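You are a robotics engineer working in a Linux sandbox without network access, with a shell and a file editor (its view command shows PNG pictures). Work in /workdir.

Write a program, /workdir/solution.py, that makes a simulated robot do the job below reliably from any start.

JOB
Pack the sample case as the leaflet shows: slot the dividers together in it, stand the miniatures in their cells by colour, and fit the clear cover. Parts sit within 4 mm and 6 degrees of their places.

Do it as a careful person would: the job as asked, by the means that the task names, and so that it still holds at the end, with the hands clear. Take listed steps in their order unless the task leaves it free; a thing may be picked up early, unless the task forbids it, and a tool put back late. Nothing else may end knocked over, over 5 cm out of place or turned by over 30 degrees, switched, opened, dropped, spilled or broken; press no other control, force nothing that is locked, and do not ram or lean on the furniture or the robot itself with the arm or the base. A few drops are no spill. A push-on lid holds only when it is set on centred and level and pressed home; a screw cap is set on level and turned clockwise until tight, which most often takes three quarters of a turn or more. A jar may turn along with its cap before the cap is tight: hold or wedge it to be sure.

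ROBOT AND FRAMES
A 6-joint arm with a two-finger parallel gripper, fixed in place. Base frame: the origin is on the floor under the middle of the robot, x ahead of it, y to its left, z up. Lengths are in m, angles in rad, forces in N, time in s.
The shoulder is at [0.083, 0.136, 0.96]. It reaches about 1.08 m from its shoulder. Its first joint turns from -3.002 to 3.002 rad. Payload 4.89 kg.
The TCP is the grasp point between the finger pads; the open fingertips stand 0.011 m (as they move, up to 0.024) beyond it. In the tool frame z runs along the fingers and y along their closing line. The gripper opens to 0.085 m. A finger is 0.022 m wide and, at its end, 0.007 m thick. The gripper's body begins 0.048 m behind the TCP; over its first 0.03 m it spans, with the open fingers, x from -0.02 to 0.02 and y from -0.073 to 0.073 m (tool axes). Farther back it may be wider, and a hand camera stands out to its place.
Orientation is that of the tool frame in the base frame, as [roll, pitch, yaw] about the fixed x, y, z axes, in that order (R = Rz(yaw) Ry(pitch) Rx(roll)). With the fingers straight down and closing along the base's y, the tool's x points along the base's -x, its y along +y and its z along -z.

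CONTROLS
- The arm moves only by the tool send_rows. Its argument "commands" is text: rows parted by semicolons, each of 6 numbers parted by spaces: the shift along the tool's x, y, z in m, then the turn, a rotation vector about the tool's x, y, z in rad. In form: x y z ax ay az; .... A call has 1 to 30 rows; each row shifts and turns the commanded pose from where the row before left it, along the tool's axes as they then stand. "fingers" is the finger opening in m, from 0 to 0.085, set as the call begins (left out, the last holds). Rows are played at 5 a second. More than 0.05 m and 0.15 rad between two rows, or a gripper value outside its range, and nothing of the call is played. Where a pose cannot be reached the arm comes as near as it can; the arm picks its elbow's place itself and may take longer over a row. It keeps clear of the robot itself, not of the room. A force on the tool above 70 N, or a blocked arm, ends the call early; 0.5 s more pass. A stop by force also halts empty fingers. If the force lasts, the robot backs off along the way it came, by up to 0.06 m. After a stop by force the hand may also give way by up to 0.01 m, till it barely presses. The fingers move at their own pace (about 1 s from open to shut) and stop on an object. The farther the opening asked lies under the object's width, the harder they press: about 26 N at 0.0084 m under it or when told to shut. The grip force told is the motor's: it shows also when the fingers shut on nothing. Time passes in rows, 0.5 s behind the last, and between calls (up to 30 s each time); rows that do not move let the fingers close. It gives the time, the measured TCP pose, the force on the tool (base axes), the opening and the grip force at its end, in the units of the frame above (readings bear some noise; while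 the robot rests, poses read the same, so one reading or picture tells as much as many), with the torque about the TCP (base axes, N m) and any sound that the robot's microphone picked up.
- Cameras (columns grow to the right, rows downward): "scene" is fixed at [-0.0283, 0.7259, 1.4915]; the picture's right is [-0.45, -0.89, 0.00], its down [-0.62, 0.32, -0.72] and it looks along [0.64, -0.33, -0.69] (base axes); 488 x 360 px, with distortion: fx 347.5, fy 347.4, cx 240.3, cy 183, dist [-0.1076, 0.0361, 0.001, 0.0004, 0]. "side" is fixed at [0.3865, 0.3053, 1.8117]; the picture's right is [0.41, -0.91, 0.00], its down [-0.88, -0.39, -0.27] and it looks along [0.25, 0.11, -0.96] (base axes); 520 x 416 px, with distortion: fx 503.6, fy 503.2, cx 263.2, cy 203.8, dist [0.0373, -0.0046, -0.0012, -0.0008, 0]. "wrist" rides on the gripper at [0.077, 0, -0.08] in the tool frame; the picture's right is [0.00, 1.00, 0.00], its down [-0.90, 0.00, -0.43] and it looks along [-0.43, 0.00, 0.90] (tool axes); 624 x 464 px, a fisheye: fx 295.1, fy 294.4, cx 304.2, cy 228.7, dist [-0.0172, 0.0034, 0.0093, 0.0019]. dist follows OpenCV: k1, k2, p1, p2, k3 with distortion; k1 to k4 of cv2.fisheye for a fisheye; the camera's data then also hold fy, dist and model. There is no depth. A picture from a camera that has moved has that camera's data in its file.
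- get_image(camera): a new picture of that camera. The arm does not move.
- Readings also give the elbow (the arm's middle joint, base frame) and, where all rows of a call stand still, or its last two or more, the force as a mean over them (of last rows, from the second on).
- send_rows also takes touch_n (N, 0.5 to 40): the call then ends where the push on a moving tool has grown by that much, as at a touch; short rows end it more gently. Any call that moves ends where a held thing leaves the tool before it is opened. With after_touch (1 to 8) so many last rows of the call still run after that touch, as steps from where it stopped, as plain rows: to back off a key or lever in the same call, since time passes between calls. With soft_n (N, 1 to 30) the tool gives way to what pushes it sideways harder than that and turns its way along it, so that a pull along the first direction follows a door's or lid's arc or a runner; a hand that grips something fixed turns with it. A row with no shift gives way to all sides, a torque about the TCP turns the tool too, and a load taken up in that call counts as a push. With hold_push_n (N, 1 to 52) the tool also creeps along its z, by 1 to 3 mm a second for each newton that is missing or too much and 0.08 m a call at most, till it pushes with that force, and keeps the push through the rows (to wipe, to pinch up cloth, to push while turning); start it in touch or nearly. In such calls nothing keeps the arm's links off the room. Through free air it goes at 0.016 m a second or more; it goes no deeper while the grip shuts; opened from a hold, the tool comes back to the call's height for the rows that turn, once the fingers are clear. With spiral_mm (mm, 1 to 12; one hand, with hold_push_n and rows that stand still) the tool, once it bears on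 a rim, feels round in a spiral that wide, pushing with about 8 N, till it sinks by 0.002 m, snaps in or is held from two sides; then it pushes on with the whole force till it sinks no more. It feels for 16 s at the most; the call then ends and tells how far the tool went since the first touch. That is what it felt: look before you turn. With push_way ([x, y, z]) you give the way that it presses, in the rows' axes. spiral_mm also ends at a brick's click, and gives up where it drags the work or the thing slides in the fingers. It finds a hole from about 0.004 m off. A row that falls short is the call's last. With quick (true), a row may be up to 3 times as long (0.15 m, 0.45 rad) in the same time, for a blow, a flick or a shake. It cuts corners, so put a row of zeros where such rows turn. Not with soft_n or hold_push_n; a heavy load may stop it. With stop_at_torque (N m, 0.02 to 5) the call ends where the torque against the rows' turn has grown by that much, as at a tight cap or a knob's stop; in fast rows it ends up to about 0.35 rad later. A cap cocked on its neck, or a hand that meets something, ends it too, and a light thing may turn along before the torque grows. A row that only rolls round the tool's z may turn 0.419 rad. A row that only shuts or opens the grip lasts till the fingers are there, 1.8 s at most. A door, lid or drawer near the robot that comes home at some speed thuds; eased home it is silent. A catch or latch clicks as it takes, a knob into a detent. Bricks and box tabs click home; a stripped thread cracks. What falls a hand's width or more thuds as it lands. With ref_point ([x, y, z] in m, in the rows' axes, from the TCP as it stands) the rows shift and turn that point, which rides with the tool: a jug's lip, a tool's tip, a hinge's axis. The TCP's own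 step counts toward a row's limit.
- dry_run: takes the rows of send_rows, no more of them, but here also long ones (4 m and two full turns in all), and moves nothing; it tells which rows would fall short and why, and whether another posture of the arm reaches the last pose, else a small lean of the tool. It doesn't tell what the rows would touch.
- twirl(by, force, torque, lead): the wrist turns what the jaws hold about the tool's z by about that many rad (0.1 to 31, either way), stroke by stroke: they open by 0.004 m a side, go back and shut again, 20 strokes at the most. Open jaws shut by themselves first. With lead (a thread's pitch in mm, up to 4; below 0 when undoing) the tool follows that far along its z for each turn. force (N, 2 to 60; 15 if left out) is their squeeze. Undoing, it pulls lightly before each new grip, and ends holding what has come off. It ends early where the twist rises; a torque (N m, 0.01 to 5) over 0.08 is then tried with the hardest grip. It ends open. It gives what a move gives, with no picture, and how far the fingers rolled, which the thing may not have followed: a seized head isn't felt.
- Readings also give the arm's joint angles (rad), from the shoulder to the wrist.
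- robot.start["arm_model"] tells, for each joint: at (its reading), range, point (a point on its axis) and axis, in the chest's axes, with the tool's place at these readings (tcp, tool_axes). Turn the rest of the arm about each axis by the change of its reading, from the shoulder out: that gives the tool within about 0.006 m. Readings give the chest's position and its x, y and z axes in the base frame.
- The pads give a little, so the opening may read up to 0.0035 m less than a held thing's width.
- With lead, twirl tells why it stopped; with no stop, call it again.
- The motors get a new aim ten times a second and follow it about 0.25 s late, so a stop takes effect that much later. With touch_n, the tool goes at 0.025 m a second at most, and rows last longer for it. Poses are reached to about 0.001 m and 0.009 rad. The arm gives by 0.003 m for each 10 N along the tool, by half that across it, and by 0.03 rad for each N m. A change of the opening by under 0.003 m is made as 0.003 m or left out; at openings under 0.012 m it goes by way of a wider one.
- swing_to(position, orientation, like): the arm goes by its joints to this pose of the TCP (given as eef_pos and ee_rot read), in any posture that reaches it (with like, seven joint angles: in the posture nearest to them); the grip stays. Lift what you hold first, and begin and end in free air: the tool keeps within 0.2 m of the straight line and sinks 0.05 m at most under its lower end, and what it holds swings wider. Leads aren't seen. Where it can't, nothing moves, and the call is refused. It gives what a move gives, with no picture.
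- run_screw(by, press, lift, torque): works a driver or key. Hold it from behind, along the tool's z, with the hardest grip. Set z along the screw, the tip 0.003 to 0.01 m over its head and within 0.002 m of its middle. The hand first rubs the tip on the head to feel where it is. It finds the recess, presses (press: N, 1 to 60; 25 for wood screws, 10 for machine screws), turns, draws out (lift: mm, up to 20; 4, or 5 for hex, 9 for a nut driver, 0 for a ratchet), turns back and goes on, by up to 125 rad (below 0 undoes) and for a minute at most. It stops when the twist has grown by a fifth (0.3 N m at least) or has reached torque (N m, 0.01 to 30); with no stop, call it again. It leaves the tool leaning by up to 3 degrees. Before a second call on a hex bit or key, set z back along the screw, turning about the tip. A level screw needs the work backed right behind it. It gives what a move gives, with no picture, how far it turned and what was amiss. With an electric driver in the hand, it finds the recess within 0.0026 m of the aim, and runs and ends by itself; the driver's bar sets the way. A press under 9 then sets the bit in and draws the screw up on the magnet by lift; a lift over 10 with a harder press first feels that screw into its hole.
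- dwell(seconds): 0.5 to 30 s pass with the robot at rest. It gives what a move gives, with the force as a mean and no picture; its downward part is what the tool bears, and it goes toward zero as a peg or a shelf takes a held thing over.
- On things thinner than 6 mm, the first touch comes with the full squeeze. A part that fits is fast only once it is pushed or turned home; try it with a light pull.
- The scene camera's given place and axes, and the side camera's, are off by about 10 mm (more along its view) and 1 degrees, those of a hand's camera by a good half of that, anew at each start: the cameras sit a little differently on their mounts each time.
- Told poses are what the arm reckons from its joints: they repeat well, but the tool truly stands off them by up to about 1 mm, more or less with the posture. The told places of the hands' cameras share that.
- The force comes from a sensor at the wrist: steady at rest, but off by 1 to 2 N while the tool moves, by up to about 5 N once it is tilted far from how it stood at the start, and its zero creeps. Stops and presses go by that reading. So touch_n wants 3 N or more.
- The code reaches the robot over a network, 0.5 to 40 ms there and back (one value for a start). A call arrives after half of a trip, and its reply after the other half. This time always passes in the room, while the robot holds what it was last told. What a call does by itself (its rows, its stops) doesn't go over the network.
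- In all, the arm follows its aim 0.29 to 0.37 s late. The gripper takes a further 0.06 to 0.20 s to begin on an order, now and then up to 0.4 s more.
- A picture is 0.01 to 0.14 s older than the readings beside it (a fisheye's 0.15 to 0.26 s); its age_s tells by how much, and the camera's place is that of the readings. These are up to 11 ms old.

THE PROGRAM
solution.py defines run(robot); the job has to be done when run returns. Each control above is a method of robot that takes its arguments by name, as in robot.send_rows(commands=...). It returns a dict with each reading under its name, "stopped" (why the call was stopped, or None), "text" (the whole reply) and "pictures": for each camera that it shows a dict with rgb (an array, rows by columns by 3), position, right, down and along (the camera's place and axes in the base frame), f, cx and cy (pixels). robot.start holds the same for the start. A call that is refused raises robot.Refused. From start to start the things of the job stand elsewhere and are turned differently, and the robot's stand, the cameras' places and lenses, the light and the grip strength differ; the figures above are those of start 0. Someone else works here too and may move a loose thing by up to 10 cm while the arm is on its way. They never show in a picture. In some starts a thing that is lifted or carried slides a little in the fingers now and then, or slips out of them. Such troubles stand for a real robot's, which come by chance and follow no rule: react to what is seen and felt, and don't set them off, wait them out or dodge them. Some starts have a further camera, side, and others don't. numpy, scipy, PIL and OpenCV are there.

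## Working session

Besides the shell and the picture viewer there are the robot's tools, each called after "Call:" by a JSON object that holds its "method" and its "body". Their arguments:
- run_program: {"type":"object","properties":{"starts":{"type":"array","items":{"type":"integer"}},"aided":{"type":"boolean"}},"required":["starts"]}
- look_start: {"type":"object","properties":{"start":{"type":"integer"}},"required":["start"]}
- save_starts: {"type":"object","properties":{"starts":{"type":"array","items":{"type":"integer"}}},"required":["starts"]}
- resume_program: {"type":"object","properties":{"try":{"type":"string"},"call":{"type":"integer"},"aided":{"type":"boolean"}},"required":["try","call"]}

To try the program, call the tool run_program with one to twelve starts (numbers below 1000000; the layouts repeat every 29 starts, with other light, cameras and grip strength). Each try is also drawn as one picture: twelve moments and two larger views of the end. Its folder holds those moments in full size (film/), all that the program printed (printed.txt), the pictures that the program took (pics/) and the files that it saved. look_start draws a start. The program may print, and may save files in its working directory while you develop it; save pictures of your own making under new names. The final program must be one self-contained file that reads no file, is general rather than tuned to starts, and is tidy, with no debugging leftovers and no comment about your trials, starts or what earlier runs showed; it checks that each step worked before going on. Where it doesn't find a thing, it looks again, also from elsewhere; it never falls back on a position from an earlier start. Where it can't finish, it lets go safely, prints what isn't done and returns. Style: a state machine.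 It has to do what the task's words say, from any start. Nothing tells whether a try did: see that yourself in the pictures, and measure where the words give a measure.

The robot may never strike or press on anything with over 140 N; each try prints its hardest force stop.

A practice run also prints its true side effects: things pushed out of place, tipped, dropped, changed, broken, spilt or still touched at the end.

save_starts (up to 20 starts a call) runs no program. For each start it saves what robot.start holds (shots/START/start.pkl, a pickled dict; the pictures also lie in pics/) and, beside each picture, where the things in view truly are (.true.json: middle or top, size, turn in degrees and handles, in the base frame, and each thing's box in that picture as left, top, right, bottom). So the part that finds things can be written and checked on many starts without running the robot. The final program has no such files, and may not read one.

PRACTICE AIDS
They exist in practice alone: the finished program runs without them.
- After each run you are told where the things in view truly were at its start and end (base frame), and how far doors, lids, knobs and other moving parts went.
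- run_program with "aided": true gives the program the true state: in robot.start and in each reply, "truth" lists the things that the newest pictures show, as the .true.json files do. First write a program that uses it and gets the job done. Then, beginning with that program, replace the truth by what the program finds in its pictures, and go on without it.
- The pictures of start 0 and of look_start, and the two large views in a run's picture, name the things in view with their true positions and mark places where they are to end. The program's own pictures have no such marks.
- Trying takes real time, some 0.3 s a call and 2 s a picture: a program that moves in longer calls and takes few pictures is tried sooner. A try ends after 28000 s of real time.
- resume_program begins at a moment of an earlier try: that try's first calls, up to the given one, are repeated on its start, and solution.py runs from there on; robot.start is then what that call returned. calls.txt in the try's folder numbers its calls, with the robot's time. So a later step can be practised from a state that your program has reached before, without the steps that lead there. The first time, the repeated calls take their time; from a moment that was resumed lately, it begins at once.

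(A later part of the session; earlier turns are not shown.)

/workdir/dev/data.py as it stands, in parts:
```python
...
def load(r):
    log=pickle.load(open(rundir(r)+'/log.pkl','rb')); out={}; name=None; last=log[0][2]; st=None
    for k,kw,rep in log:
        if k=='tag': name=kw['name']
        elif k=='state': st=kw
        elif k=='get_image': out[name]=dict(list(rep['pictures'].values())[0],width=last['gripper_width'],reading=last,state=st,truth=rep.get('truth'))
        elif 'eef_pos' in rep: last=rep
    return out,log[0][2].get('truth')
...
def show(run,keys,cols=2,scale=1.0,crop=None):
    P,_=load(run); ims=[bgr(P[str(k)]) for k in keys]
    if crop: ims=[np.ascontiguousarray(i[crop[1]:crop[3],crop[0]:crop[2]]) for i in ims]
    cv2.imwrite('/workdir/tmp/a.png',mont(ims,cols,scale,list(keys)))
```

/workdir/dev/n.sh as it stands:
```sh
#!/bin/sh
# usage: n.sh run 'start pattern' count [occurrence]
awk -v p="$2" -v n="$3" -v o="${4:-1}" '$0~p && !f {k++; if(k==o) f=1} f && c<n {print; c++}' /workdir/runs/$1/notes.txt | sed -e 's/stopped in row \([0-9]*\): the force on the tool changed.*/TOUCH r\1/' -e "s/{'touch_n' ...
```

Call:
{"method": "run_program", "body": {"starts": [82,83,84,85,86,87,88,89,90,91]}}

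```text
start 82: the program ran to its end; ended at 687 s after 401 calls; force stops 0; side effects: none; picture: runs/032_start82/film.png
truly, at the start (base frame, m): sample case middle [0.645, 0.463, 0.767], turned -118.0 degrees; long divider middle [0.87, 0.375, 0.768], turned -45.0 degrees; long divider middle [0.891, 0.396, 0.768], turned -45.0 degrees; short divider middle [0.806, 0.311, 0.768], turned -45.0 degrees; short divider middle [0.827, 0.332, 0.768], turned -45.0 degrees; short divider middle [0.849, 0.354, 0.768], turned -45.0 degrees; red miniature middle [0.459, 0.678, 0.789], turned -139.0 degrees; red miniature middle [0.284, 0.762, 0.789], turned -171.0 degrees; red miniature middle [0.486, 0.594, 0.789], turned 21.0 degrees; blue miniature middle [0.194, 0.652, 0.789], turned 115.0 degrees; blue miniature middle [0.393, 0.623, 0.789], turned -59.0 degrees; blue miniature middle [0.624, 0.752, 0.789], turned -130.0 degrees; green miniature middle [0.439, 0.741, 0.789], turned 144.0 degrees; green miniature middle [0.578, 0.657, 0.789], turned -10.0 degrees; green miniature middle [0.417, 0.49, 0.789], turned 84.0 degrees; white miniature middle [0.657, 0.846, 0.789], turned -63.0 degrees
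truly, at the end (base frame, m): sample case middle [0.646, 0.463, 0.767], turned -118.0 degrees; long divider middle [0.627, 0.474, 0.77], turned 62.0 degrees; long divider middle [0.666, 0.453, 0.77], turned 62.0 degrees; short divider middle [0.646, 0.464, 0.77], turned -28.0 degrees; short divider middle [0.667, 0.502, 0.77], turned -28.0 degrees; short divider middle [0.626, 0.424, 0.77], turned -28.0 degrees; red miniature middle [0.678, 0.522, 0.797], turned -167.0 degrees; red miniature middle [0.716, 0.502, 0.797], turned 148.0 degrees; red miniature middle [0.639, 0.543, 0.797], turned -1.0 degrees; blue miniature middle [0.696, 0.463, 0.797], turned 69.0 degrees; blue miniature middle [0.656, 0.483, 0.797], turned -89.0 degrees; blue miniature middle [0.618, 0.504, 0.797], turned -151.0 degrees; green miniature middle [0.675, 0.425, 0.797], turned 98.0 degrees; green miniature middle [0.637, 0.444, 0.797], turned -30.0 degrees; green miniature middle [0.598, 0.466, 0.797], turned 64.0 degrees; white miniature middle [0.654, 0.386, 0.797], turned -86.0 degrees
drops {}
The case is packed and covered.
MB 341 calls 401 pics 79 real 750 repeats {'carry0': 2, 'carry1': 2, 'carry2': 2, 'carry3': 2, 'carry4': 2, 'approach13': 2, 'choose13': 2, 'approach14': 2, 'take14': 2, 'carry14': 2, 'choose14': 2}

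start 83: the program ran to its end; ended at 694 s after 392 calls; force stops 0; side effects: none; picture: runs/032_start83/film.png
truly, at the start (base frame, m): sample case middle [0.612, 0.267, 0.767], turned -88.0 degrees; long divider middle [0.905, 0.198, 0.768], turned -45.0 degrees; long divider middle [0.933, 0.213, 0.768], turned -44.0 degrees; short divider middle [0.841, 0.135, 0.768], turned -45.0 degrees; short divider middle [0.863, 0.156, 0.768], turned -45.0 degrees; short divider middle [0.884, 0.177, 0.768], turned -45.0 degrees; red miniature middle [0.51, 0.502, 0.789], turned 71.0 degrees; red miniature middle [0.353, 0.529, 0.789], turned 78.0 degrees; red miniature middle [0.536, 0.443, 0.789], turned -136.0 degrees; blue miniature middle [0.263, 0.552, 0.789], turned -163.0 degrees; blue miniature middle [0.324, 0.414, 0.789], turned -41.0 degrees; blue miniature middle [0.566, 0.603, 0.789], turned 69.0 degrees; green miniature middle [0.39, 0.635, 0.789], turned -35.0 degrees; green miniature middle [0.653, 0.507, 0.789], turned -131.0 degrees; green miniature middle [0.483, 0.402, 0.789], turned -129.0 degrees; white miniature middle [0.332, 0.599, 0.789], turned 28.0 degrees
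truly, at the end (base frame, m): sample case middle [0.614, 0.267, 0.767], turned -87.0 degrees; long divider middle [0.592, 0.267, 0.77], turned 92.0 degrees; long divider middle [0.636, 0.268, 0.77], turned 92.0 degrees; short divider middle [0.613, 0.268, 0.77], turned 2.0 degrees; short divider middle [0.611, 0.311, 0.77], turned 2.0 degrees; short divider middle [0.616, 0.224, 0.77], turned 2.0 degrees; red miniature middle [0.611, 0.334, 0.797], turned 41.0 degrees; red miniature middle [0.656, 0.335, 0.797], turned 34.0 degrees; red miniature middle [0.567, 0.332, 0.797], turned -161.0 degrees; blue miniature middle [0.657, 0.291, 0.797], turned 145.0 degrees; blue miniature middle [0.57, 0.288, 0.797], turned -80.0 degrees; blue miniature middle [0.613, 0.289, 0.797], turned 35.0 degrees; green miniature middle [0.659, 0.249, 0.797], turned -81.0 degrees; green miniature middle [0.615, 0.246, 0.797], turned -154.0 degrees; green miniature middle [0.571, 0.244, 0.797], turned -155.0 degrees; white miniature middle [0.662, 0.203, 0.797], turned -35.0 degrees
drops {}
The case is packed and covered.
MB 287 calls 392 pics 69 real 722 repeats {'carry0': 2, 'carry1': 2, 'carry2': 2, 'carry3': 2, 'carry4': 2, 'approach16': 3, 'choose16': 3}

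start 84: the program ran to its end; ended at 658 s after 398 calls; force stops 0; side effects: none; picture: runs/032_start84/film.png
truly, at the start (base frame, m): sample case middle [0.596, 0.517, 0.767], turned -108.0 degrees; long divider middle [0.87, 0.375, 0.768], turned -45.0 degrees; long divider middle [0.891, 0.396, 0.768], turned -45.0 degrees; short divider middle [0.806, 0.311, 0.768], turned -45.0 degrees; short divider middle [0.827, 0.332, 0.768], turned -45.0 degrees; short divider middle [0.849, 0.354, 0.768], turned -45.0 degrees; red miniature middle [0.423, 0.703, 0.789], turned -44.0 degrees; red miniature middle [0.265, 0.744, 0.789], turned 91.0 degrees; red miniature middle [0.464, 0.62, 0.789], turned 10.0 degrees; blue miniature middle [0.235, 0.662, 0.789], turned -7.0 degrees; blue miniature middle [0.253, 0.578, 0.789], turned -30.0 degrees; blue miniature middle [0.467, 0.759, 0.789], turned -108.0 degrees; green miniature middle [0.39, 0.777, 0.789], turned -22.0 degrees; green miniature middle [0.535, 0.733, 0.789], turned 89.0 degrees; green miniature middle [0.389, 0.487, 0.789], turned 153.0 degrees; white miniature middle [0.311, 0.836, 0.789], turned 35.0 degrees
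truly, at the end (base frame, m): sample case middle [0.596, 0.516, 0.767], turned -108.0 degrees; long divider middle [0.576, 0.523, 0.77], turned 72.0 degrees; long divider middle [0.617, 0.508, 0.77], turned 72.0 degrees; short divider middle [0.596, 0.515, 0.77], turned -18.0 degrees; short divider middle [0.61, 0.557, 0.77], turned -18.0 degrees; short divider middle [0.582, 0.473, 0.77], turned -19.0 degrees; red miniature middle [0.617, 0.579, 0.797], turned -65.0 degrees; red miniature middle [0.66, 0.564, 0.797], turned 43.0 degrees; red miniature middle [0.576, 0.593, 0.797], turned -5.0 degrees; blue miniature middle [0.646, 0.523, 0.797], turned -56.0 degrees; blue miniature middle [0.604, 0.537, 0.797], turned -59.0 degrees; blue miniature middle [0.563, 0.551, 0.797], turned -128.0 degrees; green miniature middle [0.632, 0.481, 0.797], turned -63.0 degrees; green miniature middle [0.59, 0.496, 0.797], turned 59.0 degrees; green miniature middle [0.55, 0.509, 0.797], turned 139.0 degrees; white miniature middle [0.618, 0.44, 0.797], turned -11.0 degrees
drops {}
The case is packed and covered.
MB 287 calls 398 pics 68 real 709 repeats {'carry0': 2, 'carry1': 2, 'carry2': 2, 'carry3': 2, 'carry4': 2, 'approach13': 2, 'choose13': 2}

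start 85: the program ran to its end; ended at 192 s after 93 calls; force stops 0; side effects: none; picture: runs/032_start85/film.png
truly, at the start (base frame, m): sample case middle [0.682, 0.493, 0.767], turned -175.0 degrees; long divider middle [0.94, 0.304, 0.768], turned -45.0 degrees; long divider middle [0.962, 0.325, 0.768], turned -45.0 degrees; short divider middle [0.877, 0.24, 0.768], turned -45.0 degrees; short divider middle [0.898, 0.262, 0.768], turned -45.0 degrees; short divider middle [0.919, 0.283, 0.768], turned -45.0 degrees; red miniature middle [0.44, 0.679, 0.789], turned -64.0 degrees; red miniature middle [0.305, 0.658, 0.789], turned -139.0 degrees; red miniature middle [0.501, 0.638, 0.789], turned 60.0 degrees; blue miniature middle [0.38, 0.54, 0.789], turned -153.0 degrees; blue miniature middle [0.304, 0.557, 0.789], turned -85.0 degrees; blue miniature middle [0.523, 0.572, 0.789], turned -62.0 degrees; green miniature middle [0.352, 0.716, 0.789], turned 7.0 degrees; green miniature middle [0.58, 0.651, 0.789], turned -107.0 degrees; green miniature middle [0.506, 0.418, 0.789], turned -64.0 degrees; white miniature middle [0.588, 0.817, 0.789], turned 157.0 degrees
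truly, at the end (base frame, m): sample case middle [0.683, 0.493, 0.767], turned -175.0 degrees; long divider middle [0.685, 0.472, 0.77], turned 5.0 degrees; long divider middle [0.984, 0.348, 0.754], turned -45.0 degrees; short divider middle [0.877, 0.24, 0.768], turned -45.0 degrees; short divider middle [0.898, 0.262, 0.768], turned -45.0 degrees; short divider middle [0.919, 0.283, 0.768], turned -45.0 degrees; red miniature middle [0.44, 0.679, 0.789], turned -64.0 degrees; red miniature middle [0.305, 0.658, 0.789], turned -139.0 degrees; red miniature middle [0.501, 0.638, 0.789], turned 60.0 degrees; blue miniature middle [0.38, 0.54, 0.789], turned -153.0 degrees; blue miniature middle [0.304, 0.557, 0.789], turned -85.0 degrees; blue miniature middle [0.523, 0.572, 0.789], turned -62.0 degrees; green miniature middle [0.352, 0.716, 0.789], turned 7.0 degrees; green miniature middle [0.58, 0.651, 0.789], turned -107.0 degrees; green miniature middle [0.506, 0.418, 0.789], turned -64.0 degrees; white miniature middle [0.588, 0.817, 0.789], turned 157.0 degrees
drops {}
Cannot finish: a fallen part is out of reach
Not in place: long divider, short divider, short divider, short divider, red miniature, red miniature, red miniature, blue miniature, blue miniature, blue miniature, green miniature, green miniature, green miniature, white miniature, white miniature, white miniature, cover
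MB 347 calls 93 pics 30 real 221 repeats {'carry0': 2, 'size_up_divider1': 2}

start 86: the program ran to its end; ended at 700 s after 391 calls; force stops 0; side effects: none; picture: runs/032_start86/film.png
truly, at the start (base frame, m): sample case middle [0.633, 0.538, 0.767], turned 142.0 degrees; long divider middle [0.87, 0.375, 0.768], turned -45.0 degrees; long divider middle [0.891, 0.396, 0.768], turned -45.0 degrees; short divider middle [0.806, 0.311, 0.768], turned -45.0 degrees; short divider middle [0.827, 0.332, 0.768], turned -45.0 degrees; short divider middle [0.849, 0.354, 0.768], turned -45.0 degrees; red miniature middle [0.384, 0.718, 0.789], turned -12.0 degrees; red miniature middle [0.262, 0.666, 0.789], turned -49.0 degrees; red miniature middle [0.508, 0.627, 0.789], turned -97.0 degrees; blue miniature middle [0.232, 0.749, 0.789], turned 105.0 degrees; blue miniature middle [0.246, 0.594, 0.789], turned -50.0 degrees; blue miniature middle [0.438, 0.778, 0.789], turned -34.0 degrees; green miniature middle [0.349, 0.79, 0.789], turned -128.0 degrees; green miniature middle [0.565, 0.704, 0.789], turned 172.0 degrees; green miniature middle [0.395, 0.578, 0.789], turned 50.0 degrees; white miniature middle [0.484, 0.9, 0.789], turned -174.0 degrees
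truly, at the end (base frame, m): sample case middle [0.633, 0.538, 0.767], turned 143.0 degrees; long divider middle [0.62, 0.52, 0.77], turned -37.0 degrees; long divider middle [0.647, 0.555, 0.77], turned -37.0 degrees; short divider middle [0.668, 0.51, 0.77], turned 53.0 degrees; short divider middle [0.634, 0.537, 0.77], turned 53.0 degrees; short divider middle [0.599, 0.564, 0.77], turned 53.0 degrees; red miniature middle [0.583, 0.578, 0.797], turned -40.0 degrees; red miniature middle [0.609, 0.614, 0.797], turned -85.0 degrees; red miniature middle [0.555, 0.542, 0.797], turned -114.0 degrees; blue miniature middle [0.642, 0.588, 0.797], turned 66.0 degrees; blue miniature middle [0.616, 0.552, 0.797], turned -85.0 degrees; blue miniature middle [0.591, 0.516, 0.797], turned -60.0 degrees; green miniature middle [0.678, 0.56, 0.797], turned -160.0 degrees; green miniature middle [0.625, 0.49, 0.797], turned 155.0 degrees; green miniature middle [0.652, 0.525, 0.797], turned 28.0 degrees; white miniature middle [0.713, 0.534, 0.797], turned 161.0 degrees
drops {}
The case is packed and covered.
MB 314 calls 391 pics 73 real 767 repeats {'carry0': 2, 'carry1': 2, 'carry2': 2, 'carry3': 2, 'carry4': 2, 'approach6': 2, 'choose6': 2, 'approach14': 2, 'choose14': 2, 'approach17': 2, 'take17': 2, 'carry17': 2, 'choose17': 3}

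start 87: the program ran to its end; ended at 762 s after 429 calls; force stops 0; side effects: none; picture: runs/032_start87/film.png
truly, at the start (base frame, m): sample case middle [0.655, 0.373, 0.767], turned 109.0 degrees; long divider middle [0.935, 0.309, 0.768], turned -45.0 degrees; long divider middle [0.962, 0.325, 0.768], turned -45.0 degrees; short divider middle [0.877, 0.24, 0.768], turned -45.0 degrees; short divider middle [0.898, 0.262, 0.768], turned -45.0 degrees; short divider middle [0.919, 0.283, 0.768], turned -45.0 degrees; red miniature middle [0.584, 0.626, 0.789], turned 143.0 degrees; red miniature middle [0.333, 0.69, 0.789], turned 51.0 degrees; red miniature middle [0.562, 0.507, 0.789], turned 58.0 degrees; blue miniature middle [0.326, 0.58, 0.789], turned -39.0 degrees; blue miniature middle [0.379, 0.499, 0.789], turned -74.0 degrees; blue miniature middle [0.469, 0.642, 0.789], turned -63.0 degrees; green miniature middle [0.519, 0.693, 0.789], turned -127.0 degrees; green miniature middle [0.728, 0.514, 0.789], turned -108.0 degrees; green miniature middle [0.523, 0.576, 0.789], turned -57.0 degrees; white miniature middle [0.435, 0.759, 0.789], turned -20.0 degrees
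truly, at the end (base frame, m): sample case middle [0.658, 0.373, 0.767], turned 109.0 degrees; long divider middle [0.636, 0.366, 0.77], turned 109.0 degrees; long divider middle [0.678, 0.38, 0.77], turned 109.0 degrees; short divider middle [0.657, 0.373, 0.77], turned 19.0 degrees; short divider middle [0.643, 0.414, 0.77], turned 19.0 degrees; short divider middle [0.672, 0.331, 0.77], turned 18.0 degrees; red miniature middle [0.595, 0.422, 0.797], turned 127.0 degrees; red miniature middle [0.678, 0.45, 0.797], turned 2.0 degrees; red miniature middle [0.637, 0.437, 0.797], turned 47.0 degrees; blue miniature middle [0.692, 0.409, 0.797], turned -83.0 degrees; blue miniature middle [0.61, 0.381, 0.797], turned -109.0 degrees; blue miniature middle [0.651, 0.394, 0.797], turned -101.0 degrees; green miniature middle [0.706, 0.367, 0.797], turned -164.0 degrees; green miniature middle [0.624, 0.339, 0.797], turned -127.0 degrees; green miniature middle [0.666, 0.352, 0.797], turned -90.0 degrees; white miniature middle [0.721, 0.325, 0.797], turned -61.0 degrees
drops {}
The case is packed and covered.
MB 362 calls 429 pics 82 real 796 repeats {'carry0': 2, 'carry1': 2, 'carry2': 2, 'carry3': 2, 'carry4': 2, 'approach11': 2, 'take11': 2, 'carry11': 2, 'choose11': 2, 'approach17': 2, 'take17': 2, 'carry17': 2, 'choose17': 3}

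start 88: the program ran to its end; ended at 943 s after 497 calls; force stops 0; side effects: none; picture: runs/032_start88/film.png
truly, at the start (base frame, m): sample case middle [0.616, 0.464, 0.767], turned 27.0 degrees; long divider middle [0.87, 0.375, 0.768], turned -45.0 degrees; long divider middle [0.891, 0.396, 0.768], turned -45.0 degrees; short divider middle [0.806, 0.311, 0.768], turned -45.0 degrees; short divider middle [0.827, 0.332, 0.768], turned -45.0 degrees; short divider middle [0.849, 0.354, 0.768], turned -45.0 degrees; red miniature middle [0.385, 0.69, 0.789], turned 82.0 degrees; red miniature middle [0.298, 0.681, 0.789], turned -10.0 degrees; red miniature middle [0.573, 0.635, 0.789], turned 114.0 degrees; blue miniature middle [0.247, 0.588, 0.789], turned 24.0 degrees; blue miniature middle [0.305, 0.546, 0.789], turned 73.0 degrees; blue miniature middle [0.529, 0.819, 0.789], turned -11.0 degrees; green miniature middle [0.339, 0.749, 0.789], turned -36.0 degrees; green miniature middle [0.493, 0.727, 0.789], turned -45.0 degrees; green miniature middle [0.492, 0.556, 0.789], turned 100.0 degrees; white miniature middle [0.47, 0.864, 0.789], turned 179.0 degrees
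truly, at the end (base frame, m): sample case middle [0.616, 0.465, 0.767], turned 28.0 degrees; long divider middle [0.627, 0.445, 0.77], turned 28.0 degrees; long divider middle [0.606, 0.484, 0.77], turned 28.0 degrees; short divider middle [0.616, 0.464, 0.77], turned 118.0 degrees; short divider middle [0.578, 0.444, 0.77], turned 118.0 degrees; short divider middle [0.656, 0.485, 0.77], turned 118.0 degrees; red miniature middle [0.559, 0.434, 0.797], turned 39.0 degrees; red miniature middle [0.538, 0.473, 0.797], turned -52.0 degrees; red miniature middle [0.58, 0.395, 0.797], turned 92.0 degrees; blue miniature middle [0.597, 0.456, 0.797], turned -20.0 degrees; blue miniature middle [0.618, 0.415, 0.797], turned 35.0 degrees; blue miniature middle [0.576, 0.494, 0.797], turned 9.0 degrees; green miniature middle [0.615, 0.515, 0.797], turned -77.0 degrees; green miniature middle [0.637, 0.476, 0.797], turned -76.0 degrees; green miniature middle [0.656, 0.437, 0.797], turned 105.0 degrees; white miniature middle [0.654, 0.535, 0.797], turned 143.0 degrees
drops {}
The case is packed and covered.
MB 371 calls 497 pics 108 real 973 repeats {'carry0': 2, 'carry1': 2, 'carry2': 2, 'carry3': 2, 'carry4': 2, 'approach6': 2, 'take6': 2, 'carry6': 2, 'choose6': 2, 'approach9': 2, 'take9': 2, 'carry9': 2, 'choose9': 2, 'size_up_miniature10': 3, 'plan_rescue10': 3, 'take10': 4, 'set_aside10': 3, 'choose10': 4}

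start 89: the program ran to its end; ended at 659 s after 388 calls; force stops 0; side effects: none; picture: runs/032_start89/film.png
truly, at the start (base frame, m): sample case middle [0.611, 0.4, 0.767], turned -69.0 degrees; long divider middle [0.869, 0.305, 0.768], turned -45.0 degrees; long divider middle [0.891, 0.325, 0.768], turned -45.0 degrees; short divider middle [0.806, 0.24, 0.768], turned -45.0 degrees; short divider middle [0.827, 0.262, 0.768], turned -45.0 degrees; short divider middle [0.849, 0.283, 0.768], turned -45.0 degrees; red miniature middle [0.394, 0.634, 0.789], turned -21.0 degrees; red miniature middle [0.28, 0.593, 0.789], turned 111.0 degrees; red miniature middle [0.491, 0.54, 0.789], turned -93.0 degrees; blue miniature middle [0.238, 0.648, 0.789], turned -97.0 degrees; blue miniature middle [0.327, 0.446, 0.789], turned -9.0 degrees; blue miniature middle [0.521, 0.73, 0.789], turned -154.0 degrees; green miniature middle [0.363, 0.706, 0.789], turned 154.0 degrees; green miniature middle [0.544, 0.596, 0.789], turned -50.0 degrees; green miniature middle [0.448, 0.477, 0.789], turned -15.0 degrees; white miniature middle [0.438, 0.825, 0.789], turned 29.0 degrees
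truly, at the end (base frame, m): sample case middle [0.612, 0.399, 0.767], turned -69.0 degrees; long divider middle [0.592, 0.391, 0.77], turned 111.0 degrees; long divider middle [0.632, 0.406, 0.77], turned 111.0 degrees; short divider middle [0.612, 0.399, 0.77], turned 21.0 degrees; short divider middle [0.596, 0.44, 0.77], turned 21.0 degrees; short divider middle [0.627, 0.358, 0.77], turned 20.0 degrees; red miniature middle [0.59, 0.462, 0.797], turned -48.0 degrees; red miniature middle [0.631, 0.478, 0.797], turned 77.0 degrees; red miniature middle [0.548, 0.447, 0.797], turned -109.0 degrees; blue miniature middle [0.646, 0.436, 0.797], turned -152.0 degrees; blue miniature middle [0.563, 0.404, 0.797], turned -47.0 degrees; blue miniature middle [0.606, 0.419, 0.797], turned 170.0 degrees; green miniature middle [0.663, 0.395, 0.797], turned 108.0 degrees; green miniature middle [0.621, 0.38, 0.797], turned -80.0 degrees; green miniature middle [0.579, 0.363, 0.797], turned -46.0 degrees; white miniature middle [0.677, 0.354, 0.797], turned -16.0 degrees
drops {}
The case is packed and covered.
MB 287 calls 388 pics 68 real 701 repeats {'carry0': 2, 'carry1': 2, 'carry2': 2, 'carry3': 2, 'carry4': 2, 'approach15': 2, 'choose15': 2}

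start 90: the program ran to its end; ended at 686 s after 386 calls; force stops 0; side effects: none; picture: runs/032_start90/film.png
truly, at the start (base frame, m): sample case middle [0.671, 0.369, 0.767], turned 12.0 degrees; long divider middle [0.94, 0.304, 0.768], turned -45.0 degrees; long divider middle [0.962, 0.326, 0.768], turned -45.0 degrees; short divider middle [0.877, 0.241, 0.768], turned -45.0 degrees; short divider middle [0.898, 0.262, 0.768], turned -45.0 degrees; short divider middle [0.919, 0.283, 0.768], turned -45.0 degrees; red miniature middle [0.452, 0.69, 0.789], turned -93.0 degrees; red miniature middle [0.308, 0.573, 0.789], turned -44.0 degrees; red miniature middle [0.623, 0.55, 0.789], turned -11.0 degrees; blue miniature middle [0.324, 0.642, 0.789], turned 40.0 degrees; blue miniature middle [0.374, 0.498, 0.789], turned -39.0 degrees; blue miniature middle [0.528, 0.615, 0.789], turned 10.0 degrees; green miniature middle [0.499, 0.75, 0.789], turned 42.0 degrees; green miniature middle [0.641, 0.627, 0.789], turned -33.0 degrees; green miniature middle [0.543, 0.522, 0.789], turned -61.0 degrees; white miniature middle [0.394, 0.73, 0.789], turned -49.0 degrees
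truly, at the end (base frame, m): sample case middle [0.671, 0.371, 0.767], turned 12.0 degrees; long divider middle [0.676, 0.35, 0.77], turned 12.0 degrees; long divider middle [0.667, 0.393, 0.77], turned -168.0 degrees; short divider middle [0.671, 0.371, 0.77], turned 102.0 degrees; short divider middle [0.628, 0.362, 0.77], turned 102.0 degrees; short divider middle [0.714, 0.381, 0.77], turned 102.0 degrees; red miniature middle [0.608, 0.356, 0.797], turned -126.0 degrees; red miniature middle [0.598, 0.4, 0.797], turned -82.0 degrees; red miniature middle [0.617, 0.314, 0.797], turned -44.0 degrees; blue miniature middle [0.642, 0.409, 0.797], turned 0.0 degrees; blue miniature middle [0.652, 0.367, 0.797], turned -69.0 degrees; blue miniature middle [0.661, 0.324, 0.797], turned -31.0 degrees; green miniature middle [0.684, 0.42, 0.797], turned 10.0 degrees; green miniature middle [0.693, 0.377, 0.797], turned -52.0 degrees; green miniature middle [0.702, 0.334, 0.797], turned -97.0 degrees; white miniature middle [0.728, 0.428, 0.797], turned -86.0 degrees
drops {}
The case is packed and covered.
MB 284 calls 386 pics 68 real 718 repeats {'carry0': 3, 'square_up0': 2, 'slot_in0': 2, 'carry1': 2, 'carry2': 2, 'carry3': 2, 'carry4': 2}

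start 91: the program ran to its end; ended at 648 s after 385 calls; force stops 0; side effects: none; picture: runs/032_start91/film.png
truly, at the start (base frame, m): sample case middle [0.654, 0.435, 0.767], turned -99.0 degrees; long divider middle [0.87, 0.304, 0.768], turned -45.0 degrees; long divider middle [0.891, 0.325, 0.768], turned -45.0 degrees; short divider middle [0.806, 0.24, 0.768], turned -45.0 degrees; short divider middle [0.827, 0.262, 0.768], turned -45.0 degrees; short divider middle [0.849, 0.283, 0.768], turned -45.0 degrees; red miniature middle [0.436, 0.623, 0.789], turned -122.0 degrees; red miniature middle [0.288, 0.667, 0.789], turned 13.0 degrees; red miniature middle [0.46, 0.54, 0.789], turned -134.0 degrees; blue miniature middle [0.233, 0.587, 0.789], turned -94.0 degrees; blue miniature middle [0.309, 0.487, 0.789], turned -40.0 degrees; blue miniature middle [0.516, 0.659, 0.789], turned -79.0 degrees; green miniature middle [0.415, 0.717, 0.789], turned 19.0 degrees; green miniature middle [0.565, 0.576, 0.789], turned 71.0 degrees; green miniature middle [0.481, 0.372, 0.789], turned -53.0 degrees; white miniature middle [0.524, 0.735, 0.789], turned -137.0 degrees
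truly, at the end (base frame, m): sample case middle [0.654, 0.434, 0.767], turned -99.0 degrees; long divider middle [0.633, 0.438, 0.77], turned 81.0 degrees; long divider middle [0.676, 0.431, 0.77], turned 81.0 degrees; short divider middle [0.648, 0.391, 0.77], turned -9.0 degrees; short divider middle [0.655, 0.434, 0.77], turned -9.0 degrees; short divider middle [0.662, 0.477, 0.77], turned -9.0 degrees; red miniature middle [0.665, 0.5, 0.797], turned -145.0 degrees; red miniature middle [0.71, 0.494, 0.797], turned -38.0 degrees; red miniature middle [0.623, 0.507, 0.797], turned -151.0 degrees; blue miniature middle [0.702, 0.45, 0.797], turned -146.0 degrees; blue miniature middle [0.659, 0.456, 0.797], turned -82.0 degrees; blue miniature middle [0.616, 0.464, 0.797], turned -98.0 degrees; green miniature middle [0.695, 0.407, 0.797], turned -24.0 degrees; green miniature middle [0.651, 0.414, 0.797], turned 43.0 degrees; green miniature middle [0.608, 0.419, 0.797], turned -73.0 degrees; white miniature middle [0.689, 0.363, 0.797], turned -171.0 degrees
drops {}
The case is packed and covered.
MB 286 calls 385 pics 68 real 689 repeats {'carry0': 3, 'square_up0': 2, 'slot_in0': 2, 'carry1': 2, 'carry2': 2, 'carry3': 2, 'carry4': 2}
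```

```bash
cd /workdir/dev; ./n.sh 032_start85 'STATE approach 1' 60 | grep -v PIC; python3 - <<'EOF'
from data import *
P,_=load('032_start85'); ks=list(P)[-6:]; show('032_start85',ks,3,0.7)
EOF
```

```text
STATE approach 1 long
 #61 t109 15 {'fingers': 0.016} [959.1 324. 834.1] F [-0.37 0.77 -0.47] w16.0 
 fit long 0.95 94 [ 0.7 -0. 0. 0. 0. 9.2] sp [0.4 0.11]
 minis [] 0
 minis [] 0
STATE take 1 long
 #63 t111 4 {'fingers': 0.016} [956.9 323.2 820. ] F [-0.6 1. -0.8] w16.0 
 #64 t113 8 t5.0 [958.4 325.1 779.5] F [-0.6 0.1 0.1] w16.0 
 #65 t114 1 {'fingers': 0.0} [958.8 325.6 779.8] F [ 0.75 1.35 -0.01] w3.2 
 #66 t115 3 [958.5 325.5 800. ] F [-0.2 0.5 -1.1] w2.9 
STATE carry 1 long
 #67 t117 15 [916.4 309.4 898.1] F [ 0.1 0. -1.2] w0.0 stopped in row 5: the held thing left the tool; the commanded pose is 
STATE recover 1 long
STATE choose 1 long
STATE size_up_divider 1 long
 #68 t123 30 {'fingers': 0.085} [886.8 300.5 976.3] F [-0.6 -0.6 -0.1] w85.1 
 #69 t125 3 {'fingers': 0.085} [895.2 303.1 950. ] F [-0.16 -0.38 -0.01] w85.1 
 #71 t128 15 {'fingers': 0.085} [898.3 296.5 950.1] F [-0.39 0.16 0.13] w85.1 
 #73 t132 15 {'fingers': 0.085} [900.7 288.6 949.7] F [ 0. -0.02 0.12] w85.1 
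 #75 t135 12 {'fingers': 0.085} [911.5 231.2 905.7] F [-0.44 -0.48 -1.8 ] w85.1 
 #77 t139 15 {'fingers': 0.085} [852.3 280.2 905.2] F [-0.88 0.29 -1.97] w85.1 
 #79 t143 15 {'fingers': 0.085} [867.4 355.2 905.4] F [-0.33 1.21 -1.21] w85.1 
 fallen long 0.67 [983. 347. 754.] tilt 128
STATE size_up_divider 1 long
 #81 t155 14 {'fingers': 0.085} [884.1 316.2 970.3] F [-0.21 0.01 -0.43] w85.1 
 #83 t160 19 {'fingers': 0.085} [887.6 307.2 970.1] F [-0.22 -0.03 0.71] w85.1 
 #85 t164 19 {'fingers': 0.085} [888.7 304.5 970.5] F [-0.2 0.12 -0.06] w85.1 
 #87 t168 15 {'fingers': 0.085} [912. 248.9 925.4] F [-0.45 -0.54 -0.72] w85.1 
 #89 t171 13 {'fingers': 0.085} [931.6 293.6 926.2] F [-1.41 -0.41 -1.76] w85.1 
 #91 t175 13 {'fingers': 0.085} [911.3 368.4 926. ] F [-0.74 0.5 -1.59] w85.1 
 fallen long 0.68 [984. 347. 754.] tilt 129
STATE plan_rescue 1 long
 grasp lack 127.0 thick 44 tilt 63 phi 80 slant -0.80 extra 0 at [-3. 4. 21.]
 grasp lack 127.0 thick 44 tilt 63 phi 80 slant -0.80 extra 0 at [-3. 4. 21.]
 #93 t192 25 [ 382.7 313.3 1080. ] F [-0.32 -0.2 -0.13] w85.1 
```

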